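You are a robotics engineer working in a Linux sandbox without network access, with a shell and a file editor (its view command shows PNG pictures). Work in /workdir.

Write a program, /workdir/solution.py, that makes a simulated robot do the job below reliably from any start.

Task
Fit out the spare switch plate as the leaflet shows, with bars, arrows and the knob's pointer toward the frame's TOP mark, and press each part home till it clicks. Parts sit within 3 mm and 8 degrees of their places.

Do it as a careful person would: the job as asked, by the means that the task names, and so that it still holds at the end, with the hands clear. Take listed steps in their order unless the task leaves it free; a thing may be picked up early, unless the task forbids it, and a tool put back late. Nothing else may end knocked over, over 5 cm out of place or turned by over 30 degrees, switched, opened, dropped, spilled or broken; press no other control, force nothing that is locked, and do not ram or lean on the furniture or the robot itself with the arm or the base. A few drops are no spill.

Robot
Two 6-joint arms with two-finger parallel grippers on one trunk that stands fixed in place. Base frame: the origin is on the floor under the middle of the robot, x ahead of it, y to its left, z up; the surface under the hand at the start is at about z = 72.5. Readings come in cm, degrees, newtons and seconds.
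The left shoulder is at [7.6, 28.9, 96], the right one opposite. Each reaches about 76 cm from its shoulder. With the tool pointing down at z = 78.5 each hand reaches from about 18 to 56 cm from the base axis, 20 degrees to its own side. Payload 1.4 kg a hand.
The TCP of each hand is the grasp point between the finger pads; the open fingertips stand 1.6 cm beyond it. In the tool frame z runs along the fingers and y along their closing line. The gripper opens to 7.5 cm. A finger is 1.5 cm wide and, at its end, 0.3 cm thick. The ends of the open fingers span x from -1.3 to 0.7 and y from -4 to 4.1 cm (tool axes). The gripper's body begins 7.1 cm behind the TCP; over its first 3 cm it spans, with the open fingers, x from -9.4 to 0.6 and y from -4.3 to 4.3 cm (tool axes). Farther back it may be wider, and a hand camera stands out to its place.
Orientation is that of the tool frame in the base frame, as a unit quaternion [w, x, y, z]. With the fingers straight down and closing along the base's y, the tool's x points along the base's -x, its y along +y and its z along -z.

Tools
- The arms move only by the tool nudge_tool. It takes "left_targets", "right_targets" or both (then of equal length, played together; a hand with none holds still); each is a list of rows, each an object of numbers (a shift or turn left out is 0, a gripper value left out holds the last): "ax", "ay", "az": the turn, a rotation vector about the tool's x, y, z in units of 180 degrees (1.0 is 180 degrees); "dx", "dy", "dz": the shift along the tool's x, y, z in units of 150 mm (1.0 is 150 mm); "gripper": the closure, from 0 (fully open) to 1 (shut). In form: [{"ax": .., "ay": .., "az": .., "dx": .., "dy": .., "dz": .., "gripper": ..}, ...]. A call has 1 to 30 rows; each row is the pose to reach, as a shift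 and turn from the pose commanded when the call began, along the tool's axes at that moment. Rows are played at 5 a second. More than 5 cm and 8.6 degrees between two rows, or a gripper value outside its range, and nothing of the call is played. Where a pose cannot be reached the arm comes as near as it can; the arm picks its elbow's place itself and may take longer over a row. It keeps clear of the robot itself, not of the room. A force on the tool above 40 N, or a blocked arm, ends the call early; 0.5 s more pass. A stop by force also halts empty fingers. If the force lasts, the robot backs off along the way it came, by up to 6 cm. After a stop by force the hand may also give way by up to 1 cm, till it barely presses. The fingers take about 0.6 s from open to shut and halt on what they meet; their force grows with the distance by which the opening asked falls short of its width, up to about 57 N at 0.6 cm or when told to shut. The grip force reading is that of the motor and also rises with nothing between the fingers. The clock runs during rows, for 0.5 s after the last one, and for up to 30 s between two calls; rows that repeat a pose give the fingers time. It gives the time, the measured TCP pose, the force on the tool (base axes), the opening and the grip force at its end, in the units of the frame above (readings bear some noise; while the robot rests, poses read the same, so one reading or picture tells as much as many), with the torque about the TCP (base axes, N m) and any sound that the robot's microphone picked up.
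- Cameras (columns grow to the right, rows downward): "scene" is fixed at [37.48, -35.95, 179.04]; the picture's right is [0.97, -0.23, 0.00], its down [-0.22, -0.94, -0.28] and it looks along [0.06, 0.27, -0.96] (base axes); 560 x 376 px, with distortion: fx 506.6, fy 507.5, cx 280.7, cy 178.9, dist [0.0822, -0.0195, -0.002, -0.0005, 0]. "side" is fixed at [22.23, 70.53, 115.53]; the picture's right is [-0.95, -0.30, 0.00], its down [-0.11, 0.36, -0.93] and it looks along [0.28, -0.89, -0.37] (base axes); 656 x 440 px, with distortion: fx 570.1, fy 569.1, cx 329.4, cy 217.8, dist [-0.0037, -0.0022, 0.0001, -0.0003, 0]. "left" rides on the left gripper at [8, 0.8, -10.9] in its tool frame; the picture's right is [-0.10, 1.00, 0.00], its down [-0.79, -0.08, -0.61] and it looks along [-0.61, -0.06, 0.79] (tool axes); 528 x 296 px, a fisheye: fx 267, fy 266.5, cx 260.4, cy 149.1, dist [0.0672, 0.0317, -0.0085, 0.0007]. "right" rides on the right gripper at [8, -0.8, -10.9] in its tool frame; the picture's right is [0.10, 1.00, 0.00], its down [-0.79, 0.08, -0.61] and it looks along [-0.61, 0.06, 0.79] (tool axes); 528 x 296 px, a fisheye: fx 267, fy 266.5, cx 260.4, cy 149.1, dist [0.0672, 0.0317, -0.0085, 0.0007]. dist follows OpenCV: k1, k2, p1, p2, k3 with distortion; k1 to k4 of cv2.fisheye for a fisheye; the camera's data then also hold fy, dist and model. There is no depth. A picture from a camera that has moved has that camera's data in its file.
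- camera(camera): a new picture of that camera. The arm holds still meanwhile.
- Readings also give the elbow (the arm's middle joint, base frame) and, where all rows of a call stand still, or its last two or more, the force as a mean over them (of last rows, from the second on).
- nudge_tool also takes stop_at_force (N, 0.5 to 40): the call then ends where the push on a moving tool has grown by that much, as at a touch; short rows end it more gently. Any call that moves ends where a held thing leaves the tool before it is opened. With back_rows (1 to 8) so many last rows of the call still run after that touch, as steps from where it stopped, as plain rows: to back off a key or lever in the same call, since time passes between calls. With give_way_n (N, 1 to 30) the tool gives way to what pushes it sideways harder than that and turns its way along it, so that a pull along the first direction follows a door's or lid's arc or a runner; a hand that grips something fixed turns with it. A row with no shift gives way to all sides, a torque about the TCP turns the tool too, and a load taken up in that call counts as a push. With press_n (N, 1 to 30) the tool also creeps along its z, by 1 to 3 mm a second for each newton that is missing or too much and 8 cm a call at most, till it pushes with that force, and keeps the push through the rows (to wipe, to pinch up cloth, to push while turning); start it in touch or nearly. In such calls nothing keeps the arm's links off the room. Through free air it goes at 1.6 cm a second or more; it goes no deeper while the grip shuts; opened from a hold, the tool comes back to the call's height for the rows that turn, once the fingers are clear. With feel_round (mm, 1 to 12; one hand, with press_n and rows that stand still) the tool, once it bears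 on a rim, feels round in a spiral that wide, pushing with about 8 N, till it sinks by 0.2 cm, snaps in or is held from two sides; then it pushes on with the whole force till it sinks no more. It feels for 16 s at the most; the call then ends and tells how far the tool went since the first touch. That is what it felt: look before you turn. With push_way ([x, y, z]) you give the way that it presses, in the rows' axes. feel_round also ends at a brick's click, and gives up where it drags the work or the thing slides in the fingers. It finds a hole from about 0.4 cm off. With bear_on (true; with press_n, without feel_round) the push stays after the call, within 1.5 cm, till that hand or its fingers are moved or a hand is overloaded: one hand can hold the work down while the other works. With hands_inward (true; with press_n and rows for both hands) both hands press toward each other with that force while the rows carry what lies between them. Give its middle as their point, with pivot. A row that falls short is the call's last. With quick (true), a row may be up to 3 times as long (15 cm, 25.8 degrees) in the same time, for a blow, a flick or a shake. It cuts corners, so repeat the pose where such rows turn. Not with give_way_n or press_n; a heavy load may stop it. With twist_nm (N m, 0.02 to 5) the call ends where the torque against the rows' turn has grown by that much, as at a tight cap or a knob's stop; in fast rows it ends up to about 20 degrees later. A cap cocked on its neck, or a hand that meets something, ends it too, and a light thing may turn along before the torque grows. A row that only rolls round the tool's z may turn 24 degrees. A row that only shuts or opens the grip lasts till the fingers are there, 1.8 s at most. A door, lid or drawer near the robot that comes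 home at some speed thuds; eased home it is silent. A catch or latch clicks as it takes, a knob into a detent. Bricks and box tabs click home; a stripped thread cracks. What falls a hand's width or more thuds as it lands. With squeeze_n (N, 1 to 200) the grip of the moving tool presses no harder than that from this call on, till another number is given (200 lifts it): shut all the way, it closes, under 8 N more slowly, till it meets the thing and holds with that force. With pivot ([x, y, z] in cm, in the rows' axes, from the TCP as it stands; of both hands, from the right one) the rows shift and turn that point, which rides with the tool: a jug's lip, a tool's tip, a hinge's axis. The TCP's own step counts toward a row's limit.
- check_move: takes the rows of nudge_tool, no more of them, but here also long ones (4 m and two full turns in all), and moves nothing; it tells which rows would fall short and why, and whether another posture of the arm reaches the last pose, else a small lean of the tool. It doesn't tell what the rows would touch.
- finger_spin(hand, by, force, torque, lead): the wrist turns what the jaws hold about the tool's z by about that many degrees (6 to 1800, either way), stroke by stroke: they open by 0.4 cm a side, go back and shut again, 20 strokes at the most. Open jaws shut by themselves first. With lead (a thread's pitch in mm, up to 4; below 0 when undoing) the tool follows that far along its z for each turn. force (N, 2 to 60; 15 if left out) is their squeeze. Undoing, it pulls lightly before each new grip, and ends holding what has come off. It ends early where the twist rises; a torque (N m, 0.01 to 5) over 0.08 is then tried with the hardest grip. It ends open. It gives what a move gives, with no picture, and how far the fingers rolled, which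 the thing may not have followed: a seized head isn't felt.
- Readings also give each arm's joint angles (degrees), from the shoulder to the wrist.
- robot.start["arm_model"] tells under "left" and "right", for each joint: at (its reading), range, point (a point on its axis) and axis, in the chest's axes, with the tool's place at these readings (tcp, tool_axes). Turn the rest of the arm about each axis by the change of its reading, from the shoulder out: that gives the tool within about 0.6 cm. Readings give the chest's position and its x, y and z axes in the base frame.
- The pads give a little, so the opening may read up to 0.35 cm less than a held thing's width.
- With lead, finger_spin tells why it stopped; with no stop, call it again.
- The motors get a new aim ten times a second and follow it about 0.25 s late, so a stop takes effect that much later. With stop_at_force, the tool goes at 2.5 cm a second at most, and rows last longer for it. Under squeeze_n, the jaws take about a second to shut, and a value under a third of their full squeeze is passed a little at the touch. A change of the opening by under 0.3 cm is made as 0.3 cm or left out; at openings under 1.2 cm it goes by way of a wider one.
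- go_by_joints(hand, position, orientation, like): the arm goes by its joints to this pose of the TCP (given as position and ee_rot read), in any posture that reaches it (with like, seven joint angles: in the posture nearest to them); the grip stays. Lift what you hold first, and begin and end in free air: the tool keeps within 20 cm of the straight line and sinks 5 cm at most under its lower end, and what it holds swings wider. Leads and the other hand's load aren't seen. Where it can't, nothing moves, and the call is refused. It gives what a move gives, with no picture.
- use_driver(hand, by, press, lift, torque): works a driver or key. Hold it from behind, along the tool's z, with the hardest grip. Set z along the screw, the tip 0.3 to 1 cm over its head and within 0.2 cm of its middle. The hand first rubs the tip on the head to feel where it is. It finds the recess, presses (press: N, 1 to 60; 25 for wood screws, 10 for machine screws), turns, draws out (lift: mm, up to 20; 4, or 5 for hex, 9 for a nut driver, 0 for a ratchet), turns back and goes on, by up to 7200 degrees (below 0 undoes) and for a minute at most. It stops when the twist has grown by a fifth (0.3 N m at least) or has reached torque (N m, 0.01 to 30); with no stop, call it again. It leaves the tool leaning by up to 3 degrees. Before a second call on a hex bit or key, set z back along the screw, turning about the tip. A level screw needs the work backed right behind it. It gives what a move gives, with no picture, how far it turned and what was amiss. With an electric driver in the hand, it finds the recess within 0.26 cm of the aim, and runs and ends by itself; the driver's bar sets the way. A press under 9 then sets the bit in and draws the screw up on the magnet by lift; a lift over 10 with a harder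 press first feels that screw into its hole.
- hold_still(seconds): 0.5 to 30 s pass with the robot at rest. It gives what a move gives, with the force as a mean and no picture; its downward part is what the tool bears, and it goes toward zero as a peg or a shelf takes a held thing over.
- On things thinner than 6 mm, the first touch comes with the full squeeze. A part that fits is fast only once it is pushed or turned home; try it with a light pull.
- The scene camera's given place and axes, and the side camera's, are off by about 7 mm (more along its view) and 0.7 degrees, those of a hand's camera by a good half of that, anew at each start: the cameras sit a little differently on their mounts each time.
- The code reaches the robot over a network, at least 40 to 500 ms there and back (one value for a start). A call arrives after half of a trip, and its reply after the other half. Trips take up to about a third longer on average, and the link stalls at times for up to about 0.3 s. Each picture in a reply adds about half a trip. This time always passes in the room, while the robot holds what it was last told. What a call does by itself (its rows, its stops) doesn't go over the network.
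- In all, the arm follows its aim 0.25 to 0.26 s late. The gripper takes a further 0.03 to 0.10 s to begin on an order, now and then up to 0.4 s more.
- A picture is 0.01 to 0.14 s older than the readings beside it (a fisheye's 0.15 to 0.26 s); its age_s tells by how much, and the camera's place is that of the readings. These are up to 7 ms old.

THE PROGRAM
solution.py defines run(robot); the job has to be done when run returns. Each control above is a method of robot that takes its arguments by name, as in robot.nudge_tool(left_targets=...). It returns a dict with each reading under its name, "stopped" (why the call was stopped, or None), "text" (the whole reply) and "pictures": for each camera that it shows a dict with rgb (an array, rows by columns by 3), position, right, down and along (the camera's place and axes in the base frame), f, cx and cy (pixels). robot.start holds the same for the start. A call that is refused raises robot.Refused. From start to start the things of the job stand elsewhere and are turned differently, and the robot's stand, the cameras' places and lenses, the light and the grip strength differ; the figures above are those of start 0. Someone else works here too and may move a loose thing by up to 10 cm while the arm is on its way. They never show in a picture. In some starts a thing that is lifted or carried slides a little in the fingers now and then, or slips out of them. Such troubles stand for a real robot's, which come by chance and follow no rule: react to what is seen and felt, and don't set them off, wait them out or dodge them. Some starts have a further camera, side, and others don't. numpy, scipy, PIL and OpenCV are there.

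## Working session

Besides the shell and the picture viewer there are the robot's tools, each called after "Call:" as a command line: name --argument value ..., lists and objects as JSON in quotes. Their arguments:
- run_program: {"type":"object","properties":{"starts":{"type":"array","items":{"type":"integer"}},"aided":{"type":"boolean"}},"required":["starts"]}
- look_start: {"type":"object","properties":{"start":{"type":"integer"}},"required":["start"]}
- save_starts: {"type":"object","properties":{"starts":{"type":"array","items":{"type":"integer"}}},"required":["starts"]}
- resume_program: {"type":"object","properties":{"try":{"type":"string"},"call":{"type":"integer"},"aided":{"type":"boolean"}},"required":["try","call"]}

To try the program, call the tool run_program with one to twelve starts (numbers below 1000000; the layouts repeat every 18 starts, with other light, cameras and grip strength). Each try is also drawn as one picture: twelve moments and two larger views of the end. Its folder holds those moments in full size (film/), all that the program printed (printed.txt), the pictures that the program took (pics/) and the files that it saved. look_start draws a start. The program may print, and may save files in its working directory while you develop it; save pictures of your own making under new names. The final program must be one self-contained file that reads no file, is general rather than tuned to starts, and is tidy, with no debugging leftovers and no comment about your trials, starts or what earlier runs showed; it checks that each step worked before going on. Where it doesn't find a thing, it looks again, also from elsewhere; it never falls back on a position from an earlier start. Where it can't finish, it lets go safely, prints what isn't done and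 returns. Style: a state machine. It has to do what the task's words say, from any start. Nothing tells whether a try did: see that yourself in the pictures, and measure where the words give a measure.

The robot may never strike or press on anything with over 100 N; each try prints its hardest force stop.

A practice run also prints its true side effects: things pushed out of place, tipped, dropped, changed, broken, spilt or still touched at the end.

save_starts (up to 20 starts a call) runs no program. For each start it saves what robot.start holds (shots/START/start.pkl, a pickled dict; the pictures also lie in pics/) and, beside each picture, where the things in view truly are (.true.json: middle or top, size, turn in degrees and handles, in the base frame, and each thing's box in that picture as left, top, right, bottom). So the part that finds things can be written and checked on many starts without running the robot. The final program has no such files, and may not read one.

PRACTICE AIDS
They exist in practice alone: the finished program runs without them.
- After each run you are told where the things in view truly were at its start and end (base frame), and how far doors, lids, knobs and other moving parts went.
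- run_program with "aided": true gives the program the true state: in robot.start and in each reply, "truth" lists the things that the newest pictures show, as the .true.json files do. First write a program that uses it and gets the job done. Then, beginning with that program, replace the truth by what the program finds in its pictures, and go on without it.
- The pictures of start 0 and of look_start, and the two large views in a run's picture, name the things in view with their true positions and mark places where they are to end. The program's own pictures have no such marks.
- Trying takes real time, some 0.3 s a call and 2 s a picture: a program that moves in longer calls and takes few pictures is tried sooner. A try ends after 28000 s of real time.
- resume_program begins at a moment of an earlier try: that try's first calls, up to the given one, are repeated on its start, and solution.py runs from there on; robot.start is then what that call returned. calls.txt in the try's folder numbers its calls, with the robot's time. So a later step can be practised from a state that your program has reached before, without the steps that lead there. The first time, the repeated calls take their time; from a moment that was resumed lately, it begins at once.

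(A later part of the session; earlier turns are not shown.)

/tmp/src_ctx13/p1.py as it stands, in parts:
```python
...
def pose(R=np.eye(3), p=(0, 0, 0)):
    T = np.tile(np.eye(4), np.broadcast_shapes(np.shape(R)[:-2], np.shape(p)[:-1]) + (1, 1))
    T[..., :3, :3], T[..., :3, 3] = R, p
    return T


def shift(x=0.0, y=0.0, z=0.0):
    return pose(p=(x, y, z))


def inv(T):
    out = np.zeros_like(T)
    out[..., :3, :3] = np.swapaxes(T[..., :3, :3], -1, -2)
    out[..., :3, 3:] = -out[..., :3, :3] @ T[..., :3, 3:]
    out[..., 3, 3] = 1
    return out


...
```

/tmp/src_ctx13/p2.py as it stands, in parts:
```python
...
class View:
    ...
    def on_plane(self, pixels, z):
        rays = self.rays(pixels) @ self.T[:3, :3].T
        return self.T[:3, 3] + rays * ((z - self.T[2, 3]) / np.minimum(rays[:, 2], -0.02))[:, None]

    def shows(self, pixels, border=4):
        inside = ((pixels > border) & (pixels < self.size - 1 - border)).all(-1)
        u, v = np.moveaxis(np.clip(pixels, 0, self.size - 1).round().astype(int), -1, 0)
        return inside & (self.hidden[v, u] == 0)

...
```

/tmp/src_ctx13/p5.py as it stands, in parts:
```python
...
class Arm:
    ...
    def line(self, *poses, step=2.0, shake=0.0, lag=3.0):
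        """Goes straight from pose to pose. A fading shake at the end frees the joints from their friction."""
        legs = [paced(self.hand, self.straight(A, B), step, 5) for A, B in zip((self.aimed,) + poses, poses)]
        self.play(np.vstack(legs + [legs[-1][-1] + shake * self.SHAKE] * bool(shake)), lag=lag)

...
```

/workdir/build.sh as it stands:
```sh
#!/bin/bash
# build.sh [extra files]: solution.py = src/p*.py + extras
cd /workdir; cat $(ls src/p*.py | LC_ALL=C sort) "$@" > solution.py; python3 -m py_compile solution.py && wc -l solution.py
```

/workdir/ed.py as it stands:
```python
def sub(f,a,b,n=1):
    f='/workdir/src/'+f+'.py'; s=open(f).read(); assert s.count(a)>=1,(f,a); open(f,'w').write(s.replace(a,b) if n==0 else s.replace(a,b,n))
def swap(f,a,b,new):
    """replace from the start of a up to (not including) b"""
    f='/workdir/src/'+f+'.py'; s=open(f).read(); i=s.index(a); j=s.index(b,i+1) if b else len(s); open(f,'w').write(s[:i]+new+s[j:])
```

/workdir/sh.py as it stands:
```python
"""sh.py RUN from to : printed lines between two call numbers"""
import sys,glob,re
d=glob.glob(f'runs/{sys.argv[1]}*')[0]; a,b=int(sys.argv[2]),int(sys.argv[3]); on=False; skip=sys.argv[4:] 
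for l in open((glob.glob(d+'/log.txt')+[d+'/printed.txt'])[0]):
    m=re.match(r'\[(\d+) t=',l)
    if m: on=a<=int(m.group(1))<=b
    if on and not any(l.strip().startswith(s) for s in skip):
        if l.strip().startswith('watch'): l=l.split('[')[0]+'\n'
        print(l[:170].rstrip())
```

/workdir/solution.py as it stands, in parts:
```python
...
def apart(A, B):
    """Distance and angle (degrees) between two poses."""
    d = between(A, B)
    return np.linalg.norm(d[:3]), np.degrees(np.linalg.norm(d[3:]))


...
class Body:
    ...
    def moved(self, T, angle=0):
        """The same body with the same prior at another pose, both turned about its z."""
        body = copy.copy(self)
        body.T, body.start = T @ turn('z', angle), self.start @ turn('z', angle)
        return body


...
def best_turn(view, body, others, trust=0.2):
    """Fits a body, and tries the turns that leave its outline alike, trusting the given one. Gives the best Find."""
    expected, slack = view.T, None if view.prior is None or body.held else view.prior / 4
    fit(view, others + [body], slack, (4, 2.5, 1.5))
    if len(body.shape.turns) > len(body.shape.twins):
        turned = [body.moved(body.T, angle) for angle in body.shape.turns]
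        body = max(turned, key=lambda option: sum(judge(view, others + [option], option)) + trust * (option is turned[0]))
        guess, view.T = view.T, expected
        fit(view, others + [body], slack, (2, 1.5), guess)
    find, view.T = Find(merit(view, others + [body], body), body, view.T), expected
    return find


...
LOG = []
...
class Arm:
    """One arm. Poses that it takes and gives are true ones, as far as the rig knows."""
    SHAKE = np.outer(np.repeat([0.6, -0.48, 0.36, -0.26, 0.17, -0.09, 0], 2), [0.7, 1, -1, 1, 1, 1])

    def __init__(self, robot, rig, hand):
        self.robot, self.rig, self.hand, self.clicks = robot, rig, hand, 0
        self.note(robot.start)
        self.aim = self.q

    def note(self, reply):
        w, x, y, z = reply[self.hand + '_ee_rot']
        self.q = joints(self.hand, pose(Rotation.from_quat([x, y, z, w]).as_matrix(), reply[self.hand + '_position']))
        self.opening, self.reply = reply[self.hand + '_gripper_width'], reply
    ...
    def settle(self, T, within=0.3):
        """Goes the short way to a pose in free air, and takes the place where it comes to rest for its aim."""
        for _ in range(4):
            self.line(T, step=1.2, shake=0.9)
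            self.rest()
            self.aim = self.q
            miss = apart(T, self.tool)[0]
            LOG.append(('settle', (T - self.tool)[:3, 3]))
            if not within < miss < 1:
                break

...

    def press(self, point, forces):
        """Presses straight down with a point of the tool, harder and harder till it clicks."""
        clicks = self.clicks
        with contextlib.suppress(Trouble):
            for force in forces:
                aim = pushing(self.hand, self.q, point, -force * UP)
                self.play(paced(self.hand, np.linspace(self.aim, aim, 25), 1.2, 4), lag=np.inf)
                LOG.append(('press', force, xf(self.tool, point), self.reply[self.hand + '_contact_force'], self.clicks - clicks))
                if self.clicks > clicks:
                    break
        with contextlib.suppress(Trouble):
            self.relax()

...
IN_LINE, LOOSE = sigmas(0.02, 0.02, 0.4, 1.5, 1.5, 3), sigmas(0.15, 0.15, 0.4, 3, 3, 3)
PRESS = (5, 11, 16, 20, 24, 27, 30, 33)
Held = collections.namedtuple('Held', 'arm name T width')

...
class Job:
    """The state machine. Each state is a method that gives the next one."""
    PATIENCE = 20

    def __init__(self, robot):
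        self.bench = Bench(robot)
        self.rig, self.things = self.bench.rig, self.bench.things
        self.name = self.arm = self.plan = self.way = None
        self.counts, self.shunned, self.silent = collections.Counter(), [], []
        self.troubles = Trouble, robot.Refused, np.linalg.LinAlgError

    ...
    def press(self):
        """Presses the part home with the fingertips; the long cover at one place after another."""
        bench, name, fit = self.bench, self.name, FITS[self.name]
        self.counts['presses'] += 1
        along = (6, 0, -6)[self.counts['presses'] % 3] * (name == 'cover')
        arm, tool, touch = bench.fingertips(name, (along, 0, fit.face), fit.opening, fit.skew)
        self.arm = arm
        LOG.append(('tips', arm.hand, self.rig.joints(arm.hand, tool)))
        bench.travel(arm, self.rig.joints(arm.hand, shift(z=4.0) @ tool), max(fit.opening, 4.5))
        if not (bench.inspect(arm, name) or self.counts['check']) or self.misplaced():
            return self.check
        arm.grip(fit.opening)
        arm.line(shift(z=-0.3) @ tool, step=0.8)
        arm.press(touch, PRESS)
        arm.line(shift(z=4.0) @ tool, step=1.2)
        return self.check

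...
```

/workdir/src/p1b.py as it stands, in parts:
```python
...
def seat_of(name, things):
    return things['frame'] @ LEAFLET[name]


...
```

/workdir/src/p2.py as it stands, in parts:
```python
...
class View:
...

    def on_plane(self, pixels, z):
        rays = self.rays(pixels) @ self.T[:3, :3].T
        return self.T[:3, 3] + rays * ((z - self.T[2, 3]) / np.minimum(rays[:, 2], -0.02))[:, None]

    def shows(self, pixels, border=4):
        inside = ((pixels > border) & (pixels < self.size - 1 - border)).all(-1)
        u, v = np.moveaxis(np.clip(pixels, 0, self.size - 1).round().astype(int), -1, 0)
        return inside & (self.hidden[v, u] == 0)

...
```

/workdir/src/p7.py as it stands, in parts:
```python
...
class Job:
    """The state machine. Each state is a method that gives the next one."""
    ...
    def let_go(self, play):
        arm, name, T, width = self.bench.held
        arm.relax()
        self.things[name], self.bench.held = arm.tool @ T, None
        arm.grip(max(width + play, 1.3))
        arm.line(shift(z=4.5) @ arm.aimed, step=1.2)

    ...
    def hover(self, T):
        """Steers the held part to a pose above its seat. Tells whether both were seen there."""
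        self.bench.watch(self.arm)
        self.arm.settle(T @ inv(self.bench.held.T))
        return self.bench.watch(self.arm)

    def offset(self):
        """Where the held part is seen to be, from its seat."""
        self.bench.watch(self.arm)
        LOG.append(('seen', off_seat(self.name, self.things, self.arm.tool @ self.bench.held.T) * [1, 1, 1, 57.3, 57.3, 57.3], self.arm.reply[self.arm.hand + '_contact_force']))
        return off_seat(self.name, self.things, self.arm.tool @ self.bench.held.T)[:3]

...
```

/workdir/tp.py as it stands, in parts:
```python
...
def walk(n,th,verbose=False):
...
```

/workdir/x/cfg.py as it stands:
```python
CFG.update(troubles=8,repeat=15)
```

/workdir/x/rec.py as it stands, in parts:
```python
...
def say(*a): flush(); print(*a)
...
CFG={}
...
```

```bash
cd /workdir; python3 sh.py 042_start75 645 860 recheck around camera settle bearing watch observe | cut -c1-130; python3 sh.py 042_start75 1005 1220 recheck around camera settle bearing watch observe | cut -c1-130
```

```text
[645 t=1078 cpu=90] blue rocker choose
[645 t=1078 cpu=90] yellow rocker survey
[647 t=1081 cpu=90] yellow rocker look
[651 t=1094 cpu=91] yellow rocker grasp
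    pick right 2.1 [ 5.72 75.7  33.57 46.08 -2.75  9.07] [ 0.   -1.2   0.38] [ 0.    0.38 -0.92]
    gripped [-0.35  0.03 -0.32] 2.03
[676 t=1143 cpu=92] yellow rocker carry
    held [0.42, 0.37] [ 0.12 -0.01  0.05  0.03 -1.42  0.02] 2.03
    held [0.52, 0.55] [ 0.01  0.01 -0.    0.25 -0.57  0.16] 2.03
[682 t=1150 cpu=93] yellow rocker gauge
    seen [-0.41 -0.27  0.38  0.76  0.04 -0.11] [0.1, -0.3, 2.4]
[693 t=1167 cpu=95] yellow rocker insert
    hover [-0.08  0.15  0.35  0.16  0.18 -0.19]
    on [-0.44 -0.46  0.43  4.77 -8.71  0.31] [0.6, 0.0, 3.3]
    seen [-0.06  0.46  0.38  0.15  1.13  0.58] [-1.1, 0.1, 3.9]
[712 t=1201 cpu=97] yellow rocker carry
    held [0.58, 0.58] [-0.02 -0.   -0.01  0.28  0.23 -0.1 ] 2.03
    held [0.45, 0.5] [-0.08  0.01 -0.03 -0.11  1.64 -0.07] 2.03
[719 t=1207 cpu=98] yellow rocker gauge
    seen [-0.45 -0.33  0.44 -0.14  0.02 -0.03] [1.4, 0.7, 2.3]
[730 t=1224 cpu=100] yellow rocker insert
    hover [-0.19 -0.06  0.15  0.4   0.38  0.21]
    on [-0.45 -0.35  0.49  4.77 -8.92  0.33] [5.1, 6.0, 1.8]
    seen [-0.12  0.13  0.32  0.83  0.9   0.97] [0.5, 1.6, 3.1]
[742 t=1242 cpu=102] yellow rocker carry
    held [0.57, 0.56] [ 0.   -0.01 -0.01  0.34 -0.52 -0.11] 2.03
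    held [0.36, 0.38] [-0.08  0.   -0.03 -0.05  1.72 -0.12] 2.03
[747 t=1246 cpu=102] yellow rocker gauge
    seen [-0.5  -0.3   0.41  0.13  0.3  -0.05] [0.1, 0.6, 2.9]
[758 t=1262 cpu=104] yellow rocker insert
    hover [-0.05 -0.06  0.1   1.21  0.32  0.02]
    on [-0.46 -0.38  0.43  4.87 -9.02  0.43] [-1.2, -1.5, 1.9]
    seen [0.03 0.48 0.36 0.7  0.72 0.3 ] [1.3, 2.5, 1.6]
[769 t=1279 cpu=106] yellow rocker carry
    held [0.58, 0.57] [ 0.   -0.01 -0.    0.32 -0.35 -0.14] 2.03
    held [0.49, 0.48] [ 0.01  0.01  0.    0.31 -0.17 -0.15] 2.03
[774 t=1285 cpu=106] yellow rocker set_down
[779 t=1292 cpu=107] yellow rocker look
[782 t=1294 cpu=108] yellow rocker grasp
    pick left 2.1 [-45.95  38.92 111.61  11.3    7.96 -15.3 ] [ 0.   -1.2   0.38] [ 0.    0.38 -0.92]
    gripped [-0.08 -0.04  0.16] 2.03
[796 t=1326 cpu=108] yellow rocker carry
    held [0.52, 0.48] [ 0.02  0.02  0.   -0.29 -0.75  0.35] 1.99
    held [0.4, 0.41] [ 0.01  0.    0.    0.18 -0.33 -0.07] 1.99
[804 t=1336 cpu=109] yellow rocker gauge
    seen [-0.23  0.74  0.34  1.36 -0.51  0.1 ] [-1.5, 1.2, 2.5]
[815 t=1354 cpu=112] yellow rocker insert
    hover [ 0.29  0.22  0.16  0.55 -0.06 -0.55]
    on [-0.17  0.62  0.29 -4.03 -9.23 -0.19] [-1.8, 0.7, 0.3]
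    seen [ 0.51 -0.1   0.44  1.75 -0.35  0.48] [-1.0, 1.9, 2.4]
[828 t=1375 cpu=115] yellow rocker carry
    held [0.56, 0.62] [-0.03  0.02 -0.01 -0.29  0.72  0.37] 1.99
    held [0.41, 0.39] [-0.08  0.   -0.03  0.14  1.62  0.04] 1.99
[833 t=1379 cpu=116] yellow rocker gauge
    seen [-0.21  0.48  0.38  1.23 -0.24 -0.19] [-2.4, 0.8, 1.1]
[844 t=1399 cpu=120] yellow rocker insert
    hover [-0.16 -0.01 -0.15  0.31  0.61  0.54]
    on [-0.26  0.64  0.43 -3.85 -9.09 -0.22] [-0.7, 0.6, 1.7]
    seen [ 0.04 -0.1   0.16  1.75  0.55  0.57] [-1.9, 2.7, 1.3]
[859 t=1421 cpu=122] yellow rocker press
    tips left [-36.78  65.52  47.86  46.77  23.81 -40.59]
    in line or loose [(0.69, 0.75), (0.69, 0.74)] [ 0.02  0.01  0.2   0.98 -0.59 -0.32] [ 0.03  0.09  0.14  1.37 -0.4   0.15]
    inspect yellow rocker 0.69 0.75 134 [ 0.02  0.01  0.19  1.04 -0.59 -0.44]
    press 5 [53.14 -0.82 78.07] [1.0, -1.8, 4.9] 0
    press 11 [53.03 -0.78 77.95] [-0.4, 1.3, 9.4] 0
    press 16 [52.92 -0.7  77.83] [-5.8, 4.8, 14.7] 0
    ODD 869 {'heard': 'snap'}
    press 20 [52.83 -0.58 77.68] [-2.2, 1.5, 18.4] 1
[1012 t=1677 cpu=144] guard carry
    held [0.97, 1.03] [-0.09  0.02 -0.04  0.11 -0.63  0.14] 0.49
    held [0.94, 0.94] [ 0.04  0.02 -0.03  0.61 -0.35 -0.46] 0.49
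[1018 t=1684 cpu=144] guard gauge
    seen [-0.01 -0.09  0.3   0.63 -0.11  0.38] [-0.1, 0.6, 0.5]
[1028 t=1700 cpu=145] guard insert
    hover [-0.08  0.13 -0.01 -0.12  0.71  0.4 ]
    on [-0.   -0.2   0.46 -5.44  0.09  0.28] [-2.7, 0.7, 0.6]
    seen [ 0.05 -0.09  0.62 -0.93 -1.94  0.24] [-5.8, 2.5, 3.2]
[1043 t=1734 cpu=147] guard carry
    held [0.86, 0.99] [-0.12 -0.02  0.18  0.63  0.76  0.08] 0.49
    held [0.91, 0.91] [ 0.    0.02  0.02  0.58 -0.03 -0.41] 0.49
[1050 t=1741 cpu=148] guard gauge
    seen [ 0.02 -0.12  0.28  0.71 -0.24 -0.19] [-1.4, 0.5, 0.6]
[1061 t=1758 cpu=149] guard insert
    hover [ 0.01 -0.04  0.05  0.72  0.39 -0.2 ]
    on [-0.04 -0.29  1.15 -5.79  0.05 -0.05] [3.4, 0.8, 3.8]
    seen [ 0.01  0.09  0.6   0.94 -1.16 -0.29] [-12.8, 2.5, 2.9]
[1081 t=1799 cpu=151] guard carry
    held [0.67, 0.97] [-0.13  0.01  0.25 -1.02  0.46 -0.86] 0.49
    held [0.87, 1.01] [-0.07 -0.01  0.21 -0.18 -2.02  0.43] 0.49
[1087 t=1806 cpu=151] guard set_down
[1092 t=1813 cpu=151] guard look
[1095 t=1816 cpu=152] guard grasp
    pick left 0.52 [-39.01  47.13  92.68  44.16   1.4  -98.12] [-0.05 -0.    1.35] [ 0.  0. -1.]
    gripped [-0.    0.11  0.13] 0.49
[1106 t=1837 cpu=153] guard carry
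    held [0.71, 0.74] [-0.01  0.02 -0.01 -0.02  0.52 -0.57] 0.49
    held [0.69, 0.71] [ 0.01  0.02 -0.02  0.42  0.34  0.16] 0.49
[1111 t=1843 cpu=154] guard gauge
    seen [0.08 0.75 0.7  0.31 0.07 0.17] [0.0, 0.2, 1.4]
[1131 t=1877 cpu=155] guard insert
    hover [-0.05 -0.11  0.01 -0.29  0.26 -0.19]
    on [ 0.05  0.52  0.67  6.35  0.11 -0.18] [0.5, 0.1, 2.8]
    seen [-0.09  0.23  0.63  0.58  0.38  0.02] [2.1, -0.1, 4.0]
[1146 t=1911 cpu=158] guard carry
    held [0.63, 0.69] [ 0.   -0.02 -0.02 -0.38  0.09 -0.06] 0.49
    held [0.74, 0.78] [ 0.02 -0.01  0.   -0.17  0.25 -0.29] 0.49
[1152 t=1918 cpu=159] guard set_down
[1157 t=1925 cpu=159] guard look
[1160 t=1927 cpu=159] guard grasp
    pick left 0.52 [-38.91  47.52  92.07  44.51   1.64 -98.28] [-0.05 -0.    1.35] [ 0.  0. -1.]
    gripped [-0.03  0.06  0.14] 0.49
[1172 t=1949 cpu=160] guard carry
    held [0.66, 0.65] [-0.07  0.04 -0.05  0.09  0.43 -0.62] 0.49
    held [0.7, 0.66] [-0.    0.01 -0.01  0.41  0.59 -0.1 ] 0.49
[1177 t=1955 cpu=161] guard gauge
    seen [-0.02  0.55  0.74 -0.13  0.16 -0.35] [-5.6, 2.6, 1.4]
[1193 t=1979 cpu=163] guard insert
    hover [0.11 0.08 0.01 0.14 0.3  0.15]
    on [ 0.02  0.5   0.67  6.31  0.15 -0.17] [1.9, -1.7, 2.4]
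    seen [-0.11  0.01 -0.   -0.13  0.45 -0.7 ] [0.7, -0.6, 2.1]
[1210 t=2015 cpu=165] guard press
    tips left [ -16.88   65.18   49.81   66.79   -6.34 -105.53]
    in line or loose [(0.92, 0.99), (0.92, 0.99)] [ 0.    0.    0.2   0.35 -0.06 -0.81] [ 0.01 -0.01  0.22  0.39 -0.01 -0.78]
    inspect guard 0.92 0.99 103 [ 0.   -0.    0.19  0.31  0.13 -0.6 ]
    press 5 [53.07  9.14 77.66] [-9.8, 1.5, 5.4] 0
    press 11 [53.03  9.24 77.6 ] [3.8, -1.2, 11.7] 0
    press 16 [52.95  9.27 77.49] [-6.3, 2.1, 16.1] 0
    ODD 1219 {'heard': 'snap'}
    press 20 [52.87  9.36 77.41] [-0.2, -1.2, 20.2] 1
```

```bash
cd /workdir; cat > t53.py <<'EOF'
import glob,re,numpy as np
tot=0
for d in sorted(glob.glob('runs/0[2-4]*_start*/log.txt')):
    for l in open(d):
        m=re.match(r'\[(\d+) t=(\d+) cpu=(\d+)\] (.*) (\w+)$',l)
        if m: n,name,st=m.group(1),m.group(4),m.group(5)
        s=l.strip()
        if s.startswith('held'):
            tot+=1; v=np.array([float(x) for x in s.split('[')[2].split(']')[0].split()])
            if np.linalg.norm(v[3:])>50: print(d[5:-8],n,name,s)
        if s.startswith('inspect'):
            v=np.array([float(x) for x in s.split('[')[1].strip(']').split()])
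            if abs(v[5])>50: print(d[5:-8],n,name,st,s)
print(tot)
EOF
python3 t53.py
```

```text
042_start93 140 regulator held [0.56, 0.56] [ -0.87  -1.28  -0.24 -32.45  -3.95 -84.33] 4.34
042_start93 145 regulator held [0.86, 0.9] [-1.07  0.77  1.02 32.19  4.86 85.01] 4.34
042_start93 150 regulator held [0.49, 0.56] [ -0.85  -1.36  -0.36 -31.62  -3.24 -84.07] 4.34
042_start93 156 regulator held [0.56, 0.86] [-1.07  0.73  1.08 31.77  4.09 84.93] 4.34
2262
```

```bash
cd /workdir; cat > /tmp/e8.py <<'EOF'
from ed import *
sub('p4',"""        turned = [body.moved(body.T, angle) for angle in body.shape.turns]
""","""        turned, trust = [body.moved(body.T, angle) for angle in body.shape.turns], 0.5 if body.held else trust
""")
sub('p5',"""                if self.clicks > clicks:
                    break""","""                if self.clicks > clicks and force >= FIRM:
                    break""")
sub('p5',"""    def press(self, point, forces):
        \"\"\"Presses straight down with a point of the tool, harder and harder till it clicks.\"\"\"""","""    def press(self, point):
        \"\"\"Presses straight down with a point of the tool, harder and harder till it is firm and has clicked.\"\"\"""")
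sub('p5',"for force in forces:","for force in self.FORCES:")
sub('p5',"force >= FIRM","force >= self.FIRM")
sub('p5',"""[0.7, 1, -1, 1, 1, 1])
""","""[0.7, 1, -1, 1, 1, 1])
    FORCES, FIRM = (5, 11, 16, 20, 24, 27, 30, 33), 20
""")
sub('p6',"PRESS = (5, 11, 16, 20, 24, 27, 30, 33)\n","")
sub('p7',"arm.press(touch, PRESS)","arm.press(touch)")
sub('p7',"PATIENCE = 20","PATIENCE = 30")
sub('p7',"self.troubles = Trouble, robot.Refused, np.linalg.LinAlgError","self.troubles = Trouble, robot.Refused, np.linalg.LinAlgError, ValueError, LookupError, cv2.error")
sub('p5',"""            miss = apart(T, self.tool)[0]
            LOG.append(('settle', (T - self.tool)[:3, 3]))
            if not within < miss < 1:""","""            LOG.append(('settle', (T - self.tool)[:3, 3]))
            if not within < apart(T, self.tool)[0] < 1:""")
EOF
python3 /tmp/e8.py
cat > final.sh <<'EOF'
#!/bin/bash
# final.sh: the clean solution.py (sources without their LOG lines)
cd /workdir; cat $(ls src/p*.py | LC_ALL=C sort) | grep -v '^ *LOG\.append(' | grep -v '^LOG = \[\]' > solution.py; python3 -m py_compile solution.py && wc -l solution.py; grep -n "LOG\|werr" solution.py
EOF
chmod +x final.sh; ./final.sh; python3 -m pyflakes solution.py 2>&1 | head; awk 'length>135' solution.py | wc -l; awk 'length>140' solution.py | wc -l
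python3 - <<'EOF'
import re,ast,collections
s=open('/workdir/solution.py').read(); t=ast.parse(s)
c=collections.Counter(re.findall(r'[A-Za-z_]\w*',s))
names=set()
for n in ast.walk(t):
    if isinstance(n,(ast.FunctionDef,ast.ClassDef)): names.add(n.name)
    if isinstance(n,ast.Name) and isinstance(n.ctx,ast.Store): names.add(n.id)
    if isinstance(n,ast.Attribute) and isinstance(n.ctx,ast.Store): names.add(n.attr)
    if isinstance(n,ast.alias): names.add(n.name.split('.')[-1])
print('once:',[n for n in names if c[n]==1])
for f in ast.walk(t):
    if isinstance(f,ast.FunctionDef):
        st={n.id for n in ast.walk(f) if isinstance(n,ast.Name) and isinstance(n.ctx,ast.Store)}|{a.arg for a in f.args.args}
        ld={n.id for n in ast.walk(f) if isinstance(n,ast.Name) and isinstance(n.ctx,ast.Load)}
        if st-ld-{'_','self'}: print(f.name,st-ld-{'_','self'})
EOF
grep "cover " runs/042_start53/log.txt | grep "^\["
```

```text
2007 solution.py
python3.13: No module named pyflakes
10
6
once: ['on_plane', 'numpy']
[466 t=795 cpu=64] cover survey
[469 t=799 cpu=64] cover look
[475 t=815 cpu=65] cover grasp
[490 t=844 cpu=65] cover carry
[495 t=849 cpu=66] cover insert
[510 t=877 cpu=67] cover press
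[521 t=893 cpu=69] cover check
[524 t=896 cpu=70] cover choose
```

```bash
cd /workdir; python3 - <<'EOF'
from ed import *
swap('p2',"    def on_plane(self","    def shows(self","")
EOF
cat > x/e_nudge.py <<'EOF'

_insert=Job.insert
def insert(s):
    if s.name!='cover' or not CFG.get('off'): return _insert(s)
    dx,dy=CFG.pop('off'); b,arm=s.bench,s.arm; seat=seat_of('cover',s.things); side=np.sign((inv(seat)@s.way[0])[1,3])
    say('MISPLACING',dx,dy,side)
    T=pose(p=seat[:3,:3]@np.array([dx,dy*side,0.])-(s.way[0][:3,3]-seat[:3,3])*[1,1,0])@s.way[0]
    s.hover(T); arm.line(shift(z=-1.6)@T@inv(b.held.T),step=0.35); s.offset(); s.let_go(0.6); s.counts['presses']=0
    return s.press
Job.insert=insert
EOF
echo "CFG.update(troubles=4,repeat=12,until=('blue rocker','survey'),resume=('042_start53',495),off=(0.9,0.0))" > x/cfg.py; ./build.sh x/rec.py x/e_nudge.py x/cfg.py
```

```text
2131 solution.py
```

Call:
resume_program --try "042_start53" --call 495

```text
start 53: the program crashed; ended at 983 s after 68 calls; force stops 0; side effects: none; picture: runs/043_start53/film.png
truly, at the start (base frame, cm): socket module middle [51.2, -15.3, 74.1], turned 165.0 degrees; fan regulator middle [34.5, 13.5, 74.5], turned 164.0 degrees; blank module middle [29.1, -19.0, 73.5], turned 8.0 degrees; blue switch module middle [43.5, -15.7, 73.5], turned -79.0 degrees; blue barred rocker middle [52.5, -36.6, 74.6], turned -58.0 degrees; yellow switch module middle [38.6, 2.7, 73.5], turned -48.0 degrees; yellow barred rocker middle [47.0, -27.8, 74.6], turned -58.0 degrees; red switch module middle [58.7, -9.6, 73.5], turned 33.0 degrees; red barred rocker middle [49.8, -32.2, 74.6], turned -58.0 degrees; regulator knob middle [38.7, 33.3, 73.2], turned -122.0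 degrees; socket guard middle [26.9, -1.8, 73.6], turned -25.0 degrees; plate cover middle [61.0, 15.7, 75.7], turned -79.0 degrees; cover rest middle [61.0, 15.7, 73.9], turned -79.0 degrees; rocker board middle [49.8, -32.2, 73.5], turned -58.0 degrees
truly, at the end (base frame, cm): socket module middle [48.0, 14.5, 75.7], turned -90.0 degrees; fan regulator middle [48.0, 7.8, 76.2], turned -89.0 degrees; blank module middle [48.0, -0.1, 75.7], turned 90.0 degrees; blue switch module middle [48.0, 11.2, 75.9], turned 90.0 degrees; blue barred rocker middle [52.5, -36.6, 74.6], turned -58.0 degrees; yellow switch module middle [48.0, 4.4, 75.9], turned 90.0 degrees; yellow barred rocker middle [47.0, -27.8, 74.6], turned -58.0 degrees; red switch module middle [48.0, 2.2, 75.9], turned 90.0 degrees; red barred rocker middle [49.8, -32.2, 74.6], turned -58.0 degrees; regulator knob middle [38.7, 33.3, 73.2], turned -122.0 degrees; socket guard middle [26.9, -1.8, 73.6], turned -25.0 degrees; plate cover middle [48.0, 7.8, 76.9], turned -90.0 degrees; cover rest middle [61.0, 15.7, 73.9], turned -79.0 degrees; switch plate leaflet middle [86.9, 2.0, 85.8], turned -91.0 degrees; rocker board middle [49.8, -32.2, 73.5], turned -58.0 degrees
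Traceback (most recent call last):
  File "solution.py", line 2120, in run
    finally: flush(); robot.save(); open('log.txt','w').write('\n'.join(LINES)+'\n'); builtins.print(summary(LINES))
                                                                                                     ~~~~~~~^^^^^^^
  File "solution.py", line 2108, in summary
    if line and (every or not plain(line)): out.append(line)
                              ~~~~~^^^^^^
  File "solution.py", line 2101, in <lambda>
    plain=lambda line: re.fullmatch(r' (sv lk gr ca( sd lk gr ca)?( ga)? in pr \* ck|CAL.0.)',line.split(':',1)[1])
                                                                                              ~~~~~~~~~~~~~~~~~^^^
IndexError: list index out of range
```

```bash
cd /workdir; sed -i "s/    say('MISPLACING'/    say('    MISPLACING'/" x/e_nudge.py; cut -c1-190 runs/043_start53/log.txt | grep -v "bearing\|watch\|settle"
```

```text
MISPLACING 0.9 0.0 1.0
    seen [-0.82 -0.07  1.23  9.76 -1.6   0.08] [-2.1, 2.0, 0.1]
[509 t=870 cpu=2] cover press
    tips left [-27.12  57.06  63.24  54.76 -12.27  49.79]
    in line or loose [(0.67, 0.77), (0.82, 0.88)] [-0.01  0.05  0.54  3.18  2.16 -0.29] [-1.03 -0.24  0.81  7.08 -1.63 -0.11]
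    inspect cover 0.82 0.88 353 [-1.03 -0.24  0.82  7.18 -1.4  -0.18]
[513 t=874 cpu=3] cover check
    in line or loose [(0.65, 0.75), (0.82, 0.88)] [-0.01  0.05  0.55  4.89  2.05 -0.33] [-1.18 -0.25  0.76  6.8  -1.91 -0.  ]
    inspect cover 0.82 0.88 375 [-1.17 -0.24  0.77  6.88 -1.76 -0.05]
    in line or loose [(0.52, 0.71), (0.75, 0.91)] [-0.01  0.05  0.57 -2.75  2.38 -0.31] [-1.22 -0.16  0.57  6.17 -2.44 -0.2 ]
    inspect cover 0.75 0.91 232 [-1.21 -0.17  0.64  6.17 -2.27 -0.11]
    in line or loose [(0.63, 0.75), (0.83, 0.92)] [-0.01 -0.02  0.54 -5.17  1.82  0.27] [-1.14 -0.09  0.69  5.76 -0.8   0.46]
    inspect cover 0.83 0.9 311 [-1.14 -0.09  0.69  5.97 -0.89  0.37]
[523 t=890 cpu=8] cover nudge
    nudge right [1.25 0.35] [1. 0. 0.] [28.65 56.74 65.97 45.31  1.85 -0.84]
    nudged [-2.23  0.25  0.55] 3.1386646406086793 [-2.1, -5.2, 1.9]
[530 t=917 cpu=8] cover check
    in line or loose [(0.55, 0.61), (0.81, 0.88)] [ 0.02 -0.02  0.72 -5.82 -0.84 -0.14] [ 0.07 -0.3   0.6   7.36  0.48 -0.03]
    inspect cover 0.81 0.87 349 [ 0.07 -0.3   0.59  7.49  0.12  0.09]
    in line or loose [(0.7, 0.75), (0.87, 0.93)] [ 0.    0.11  0.2   5.64 -2.41 -0.27] [ 0.34 -0.35  0.21  7.15  0.42  0.12]
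    inspect cover 0.87 0.86 297 [ 0.43 -0.36  0.27  7.78 -0.05  0.26]
    in line or loose [(0.58, 0.66), (0.76, 0.81)] [-0.01  0.02  0.75 -6.1   0.27  0.58] [ 0.07 -0.36  0.47  7.93  0.13  0.24]
    inspect cover 0.76 0.81 409 [ 0.07 -0.34  0.49  7.9  -0.03  0.34]
[541 t=944 cpu=13] cover nudge
    nudge left [-0.07  0.69] [0. 1. 0.] [-23.73  64.09  54.52  42.62  -1.76   3.61]
    nudged [-0.04 -1.67 -0.03] 2.3438638422875897 [11.9, -4.3, -2.3]
[546 t=959 cpu=14] cover check
    in line or loose [(0.9, 0.99), (0.9, 0.99)] [ 0.01 -0.01  0.19 -0.26 -0.28 -0.2 ] [ 0.01  0.02  0.19  0.34  0.27 -0.04]
    inspect cover 0.9 0.99 165 [ 0.01 -0.    0.15 -0.28 -0.38 -0.18]
[549 t=962 cpu=15] cover press
    tips left [-26.98  56.35  64.99  51.89  -9.87  39.81]
    in line or loose [(0.95, 0.99), (0.95, 0.99)] [ 0.   -0.02  0.27 -0.17  0.1  -0.11] [ 0.01 -0.07  0.32  0.01  0.35 -0.06]
    inspect cover 0.95 0.99 144 [ 0.01 -0.01  0.19 -0.23 -0.09 -0.23]
    press 5 [48.41  7.75 77.27] [-2.4, 1.1, 5.4] 0
    press 11 [48.33  7.73 77.2 ] [0.6, 1.6, 12.2] 0
    press 16 [48.33  7.75 77.16] [0.8, 1.1, 16.2] 0
    ODD 558 {'heard': 'snap'}
    press 20 [48.28  7.84 77.03] [-0.1, 1.0, 20.4] 1
[560 t=980 cpu=17] cover check
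    in line or loose [(0.96, 1.0), (0.96, 1.0)] [ 0.   -0.01  0.14 -0.03  0.14 -0.04] [ 0.11  0.01  0.04  0.02  0.1  -0.06]
    inspect cover 0.96 1.0 141 [ 0.   -0.    0.1  -0.1  -0.1  -0.09]
[563 t=983 cpu=19] cover choose
[563 t=983 cpu=19] blue rocker survey
STOPPED
```

```bash
cd /workdir; ./final.sh; awk 'length>130 {print FILENAME": "FNR": "length": "$0}' src/*.py | grep -v "LOG.append"; grep -n "#" solution.py | cut -c1-170
```

```text
2003 solution.py
src/p1b.py: 52: 131:                    + [(disc(r - 0.03, 0, 0.65, x, y, 8), 'white') for x, y, r in HOLES], [(arrow(0.78, 0.88, 1.72, 0.92), 'red')]),
src/p1b.py: 110: 132:     """A part's poses, from its seat's: above the rim, on it, slid along it, and in; and the forces that it is to bear with besides.
src/p1b.py: 125: 144:         rows = [(x, y, rim + 1.6, *slant), *[(*place, rim - 0.6, *slant) for place in [(x, y), *slides]], (-hold * way, -hold, low - 0.8, 0, 0)]
src/p3.py: 94: 131:     STRETCHES = [(0.3, 0.97, 24), (0.15, 0.85, 6), (0.5, 0.5, 1), (0.1, 0.9, 14), (0.06, 0.94, 20), (0.25, 0.75, 4), (0.1, 0.6, 5)]
src/p4.py: 221: 134:                 [f'{colour} {part}' for colour in COLOURS for part in ('switch', 'rocker')], ('socket', 'regulator', 'blank', 'knob')]
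src/p5b.py: 12: 142:     TIPS = np.vstack([FINGER.corners, thinned(FINGER.edge[FINGER.edge[:, 2] > -2.5], 0.7), thinned(FINGER.edge[FINGER.edge[:, 2] < -2.5], 2)])
src/p5b.py: 18: 131:         for corners in sorted((xf(T, corners) for shape, T in bodies for corners, _ in shape.solids), key=lambda c: c[:, 2].max()):
src/p5b.py: 81: 135: WIDE = [Handle(Y, 4.47, [(x, 0, RIM) for x in (-1, 0, 1)], (0.8,), 0), Handle(X, 4.41, [(0, y, RIM) for y in (-1, 0, 1)], (0.8,), 0.1),
src/p5b.py: 88: 135:     'rocker': [Handle(Y, 4.4, [(0, 0, 0.5)], (0.15, 0.3), 0), Handle(X, 2.1, [(0, y, 0.5) for y in (-1.3, 0, 1.3)], (0.15, 0.3), 0.5)],
src/p5b.py: 99: 141:         self.widths, self.costs = [np.broadcast_to(np.reshape(values, (len(poses), -1)), self.poses.shape[:2]) for values in (widths, costs)]
src/p5b.py: 138: 132:         rests = rests[np.sort(np.unique(rests[:, 2].round(2) + 0.0, axis=0, return_index=True)[1])][:1 if name == 'cover' else None]
src/p5b.py: 157: 132:             return np.concatenate([self.efforts(half, grips, relief, play, margin, least) for half in np.array_split(places, 2)], 1)
src/p5b.py: 166: 142:         cost = (np.degrees(np.arccos(np.minimum(-tools[:, 2, 2], 1))) / 35) ** 2 + (pitch_of(tools) / 40) ** 2 + 3 * np.maximum(0.45 - gap, 0)
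src/p5b.py: 194: 135:         pivot, stiffness = shift(*xf(T, self.shape.centre)), max(self.shape.radius / 5, 1 if self.shape.bottom(T) < TABLE + 0.4 else 4)
src/p5b.py: 201: 132:                 return Pick(list(SHOULDERS)[h], places[k] @ self.grips.poses[m, a], self.grips.poses[m, a], self.grips.widths[m, a])
src/p5b.py: 204: 133:         """Poses of the shut fingers behind an edge or a step of the part, the directions in which they can draw it, and their costs.
src/p5b.py: 231: 132:         """Whether the shut gripper keeps off the other things; if it bears down, also when it slips and comes down on the table."""
src/p5b.py: 243: 137:         free = (self.around.gap(outline + steps[3:, :, None], 0.4) > -0.1).all(0) & (middle[0] + shifts[:, 0] < max(middle[0] + 0.1, 60))
src/p5b.py: 247: 134:         taking = [self.efforts(pose(p=shifts) @ about(middle, rot(angle * UP)) @ T, self.grips, self.around) for angle in (0, 0.5, 1)]
src/p5b.py: 262: 140:                     best = costs[j, k], Drag(hand, tools[j], shifts[k] * (1 if broadside else min(1, 6 / np.linalg.norm(shifts[k]))), force)
src/p5b.py: 266: 133:         """The poses that take the part in this grip into its seat, which has a bonus; or else its one pose on the table; or none."""
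src/p6.py: 103: 132:             cost = (pitch[k] / 25) ** 2 + np.abs(aim - q)[3:].sum() / 15 + max(16 - slack, 0) ** 2 / 40 + 5 * max(0.45 - gaps[k], 0)
src/p6.py: 233: 137:         """Searches round a spot with a hand camera. The small things there are not trusted, for the part may have been taken for one."""
src/p6.py: 248: 143:                   if other != name and np.linalg.norm(self.middle(other) - xf(find.body.T, find.body.shape.centre)) < 9 + SHAPES[other].radius}
src/p6.py: 300: 147:         finds = [best_fit(view, Body(shape, T, prior), anchors, view.odds, prior) for T, prior in ((in_line, IN_LINE), (self.things[name], LOOSE))]
src/p7.py: 93: 136:             if sum(bench.sight_frame(arm, side * heading, steep) for heading, steep in ((-80, 50), (-20, 60), (30, 70), (-40, 35))) < 2:
23:# Colours as logarithms, relative to the table's: the range of brightness and how softly it ends,
24:# the range of warmth, and greenness as a line in warmth.
39:# ---------------------------------------------------------------- poses
121:# ---------------------------------------------------------------- shapes
227:# ---------------------------------------------------------------- the things of the job
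281:# How a part goes in. Heights above its place: where it meets the rim, where it is caught, and how low the fingers should take it.
282:# Its slant (degrees) and offset along x and y at the rim: it dips in with one corner, and then slides till that corner bears.
283:# A part that goes over its seat has negative slants. Last, the height of the face that the fingertips press, how far they
284:# are apart, and by how many degrees the line between them may leave the part's y.
298:# The cover's way in: x, y, z, its slants about y and x, and the force along x, y and z with which it is to bear there.
302:# The leaflet's order, and each part's place on the frame.
355:# ---------------------------------------------------------------- pictures and edges
592:# ---------------------------------------------------------------- the robot's build
596:STIFFNESS = np.array([8000, 8000, 8000, 1000, 1000, 1000])  # N cm per radian
693:# ---------------------------------------------------------------- finding things in a picture
915:# ---------------------------------------------------------------- the arms
1089:# ---------------------------------------------------------------- grips and plans
1269:            costs[:, SIDES.index(1)] += 3  # from the other side, its one thick pin dips in first
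1368:# ---------------------------------------------------------------- what stands where
1404:    # moving through free air
1474:    # looking
1668:# ---------------------------------------------------------------- the job
1744:    # the states
```

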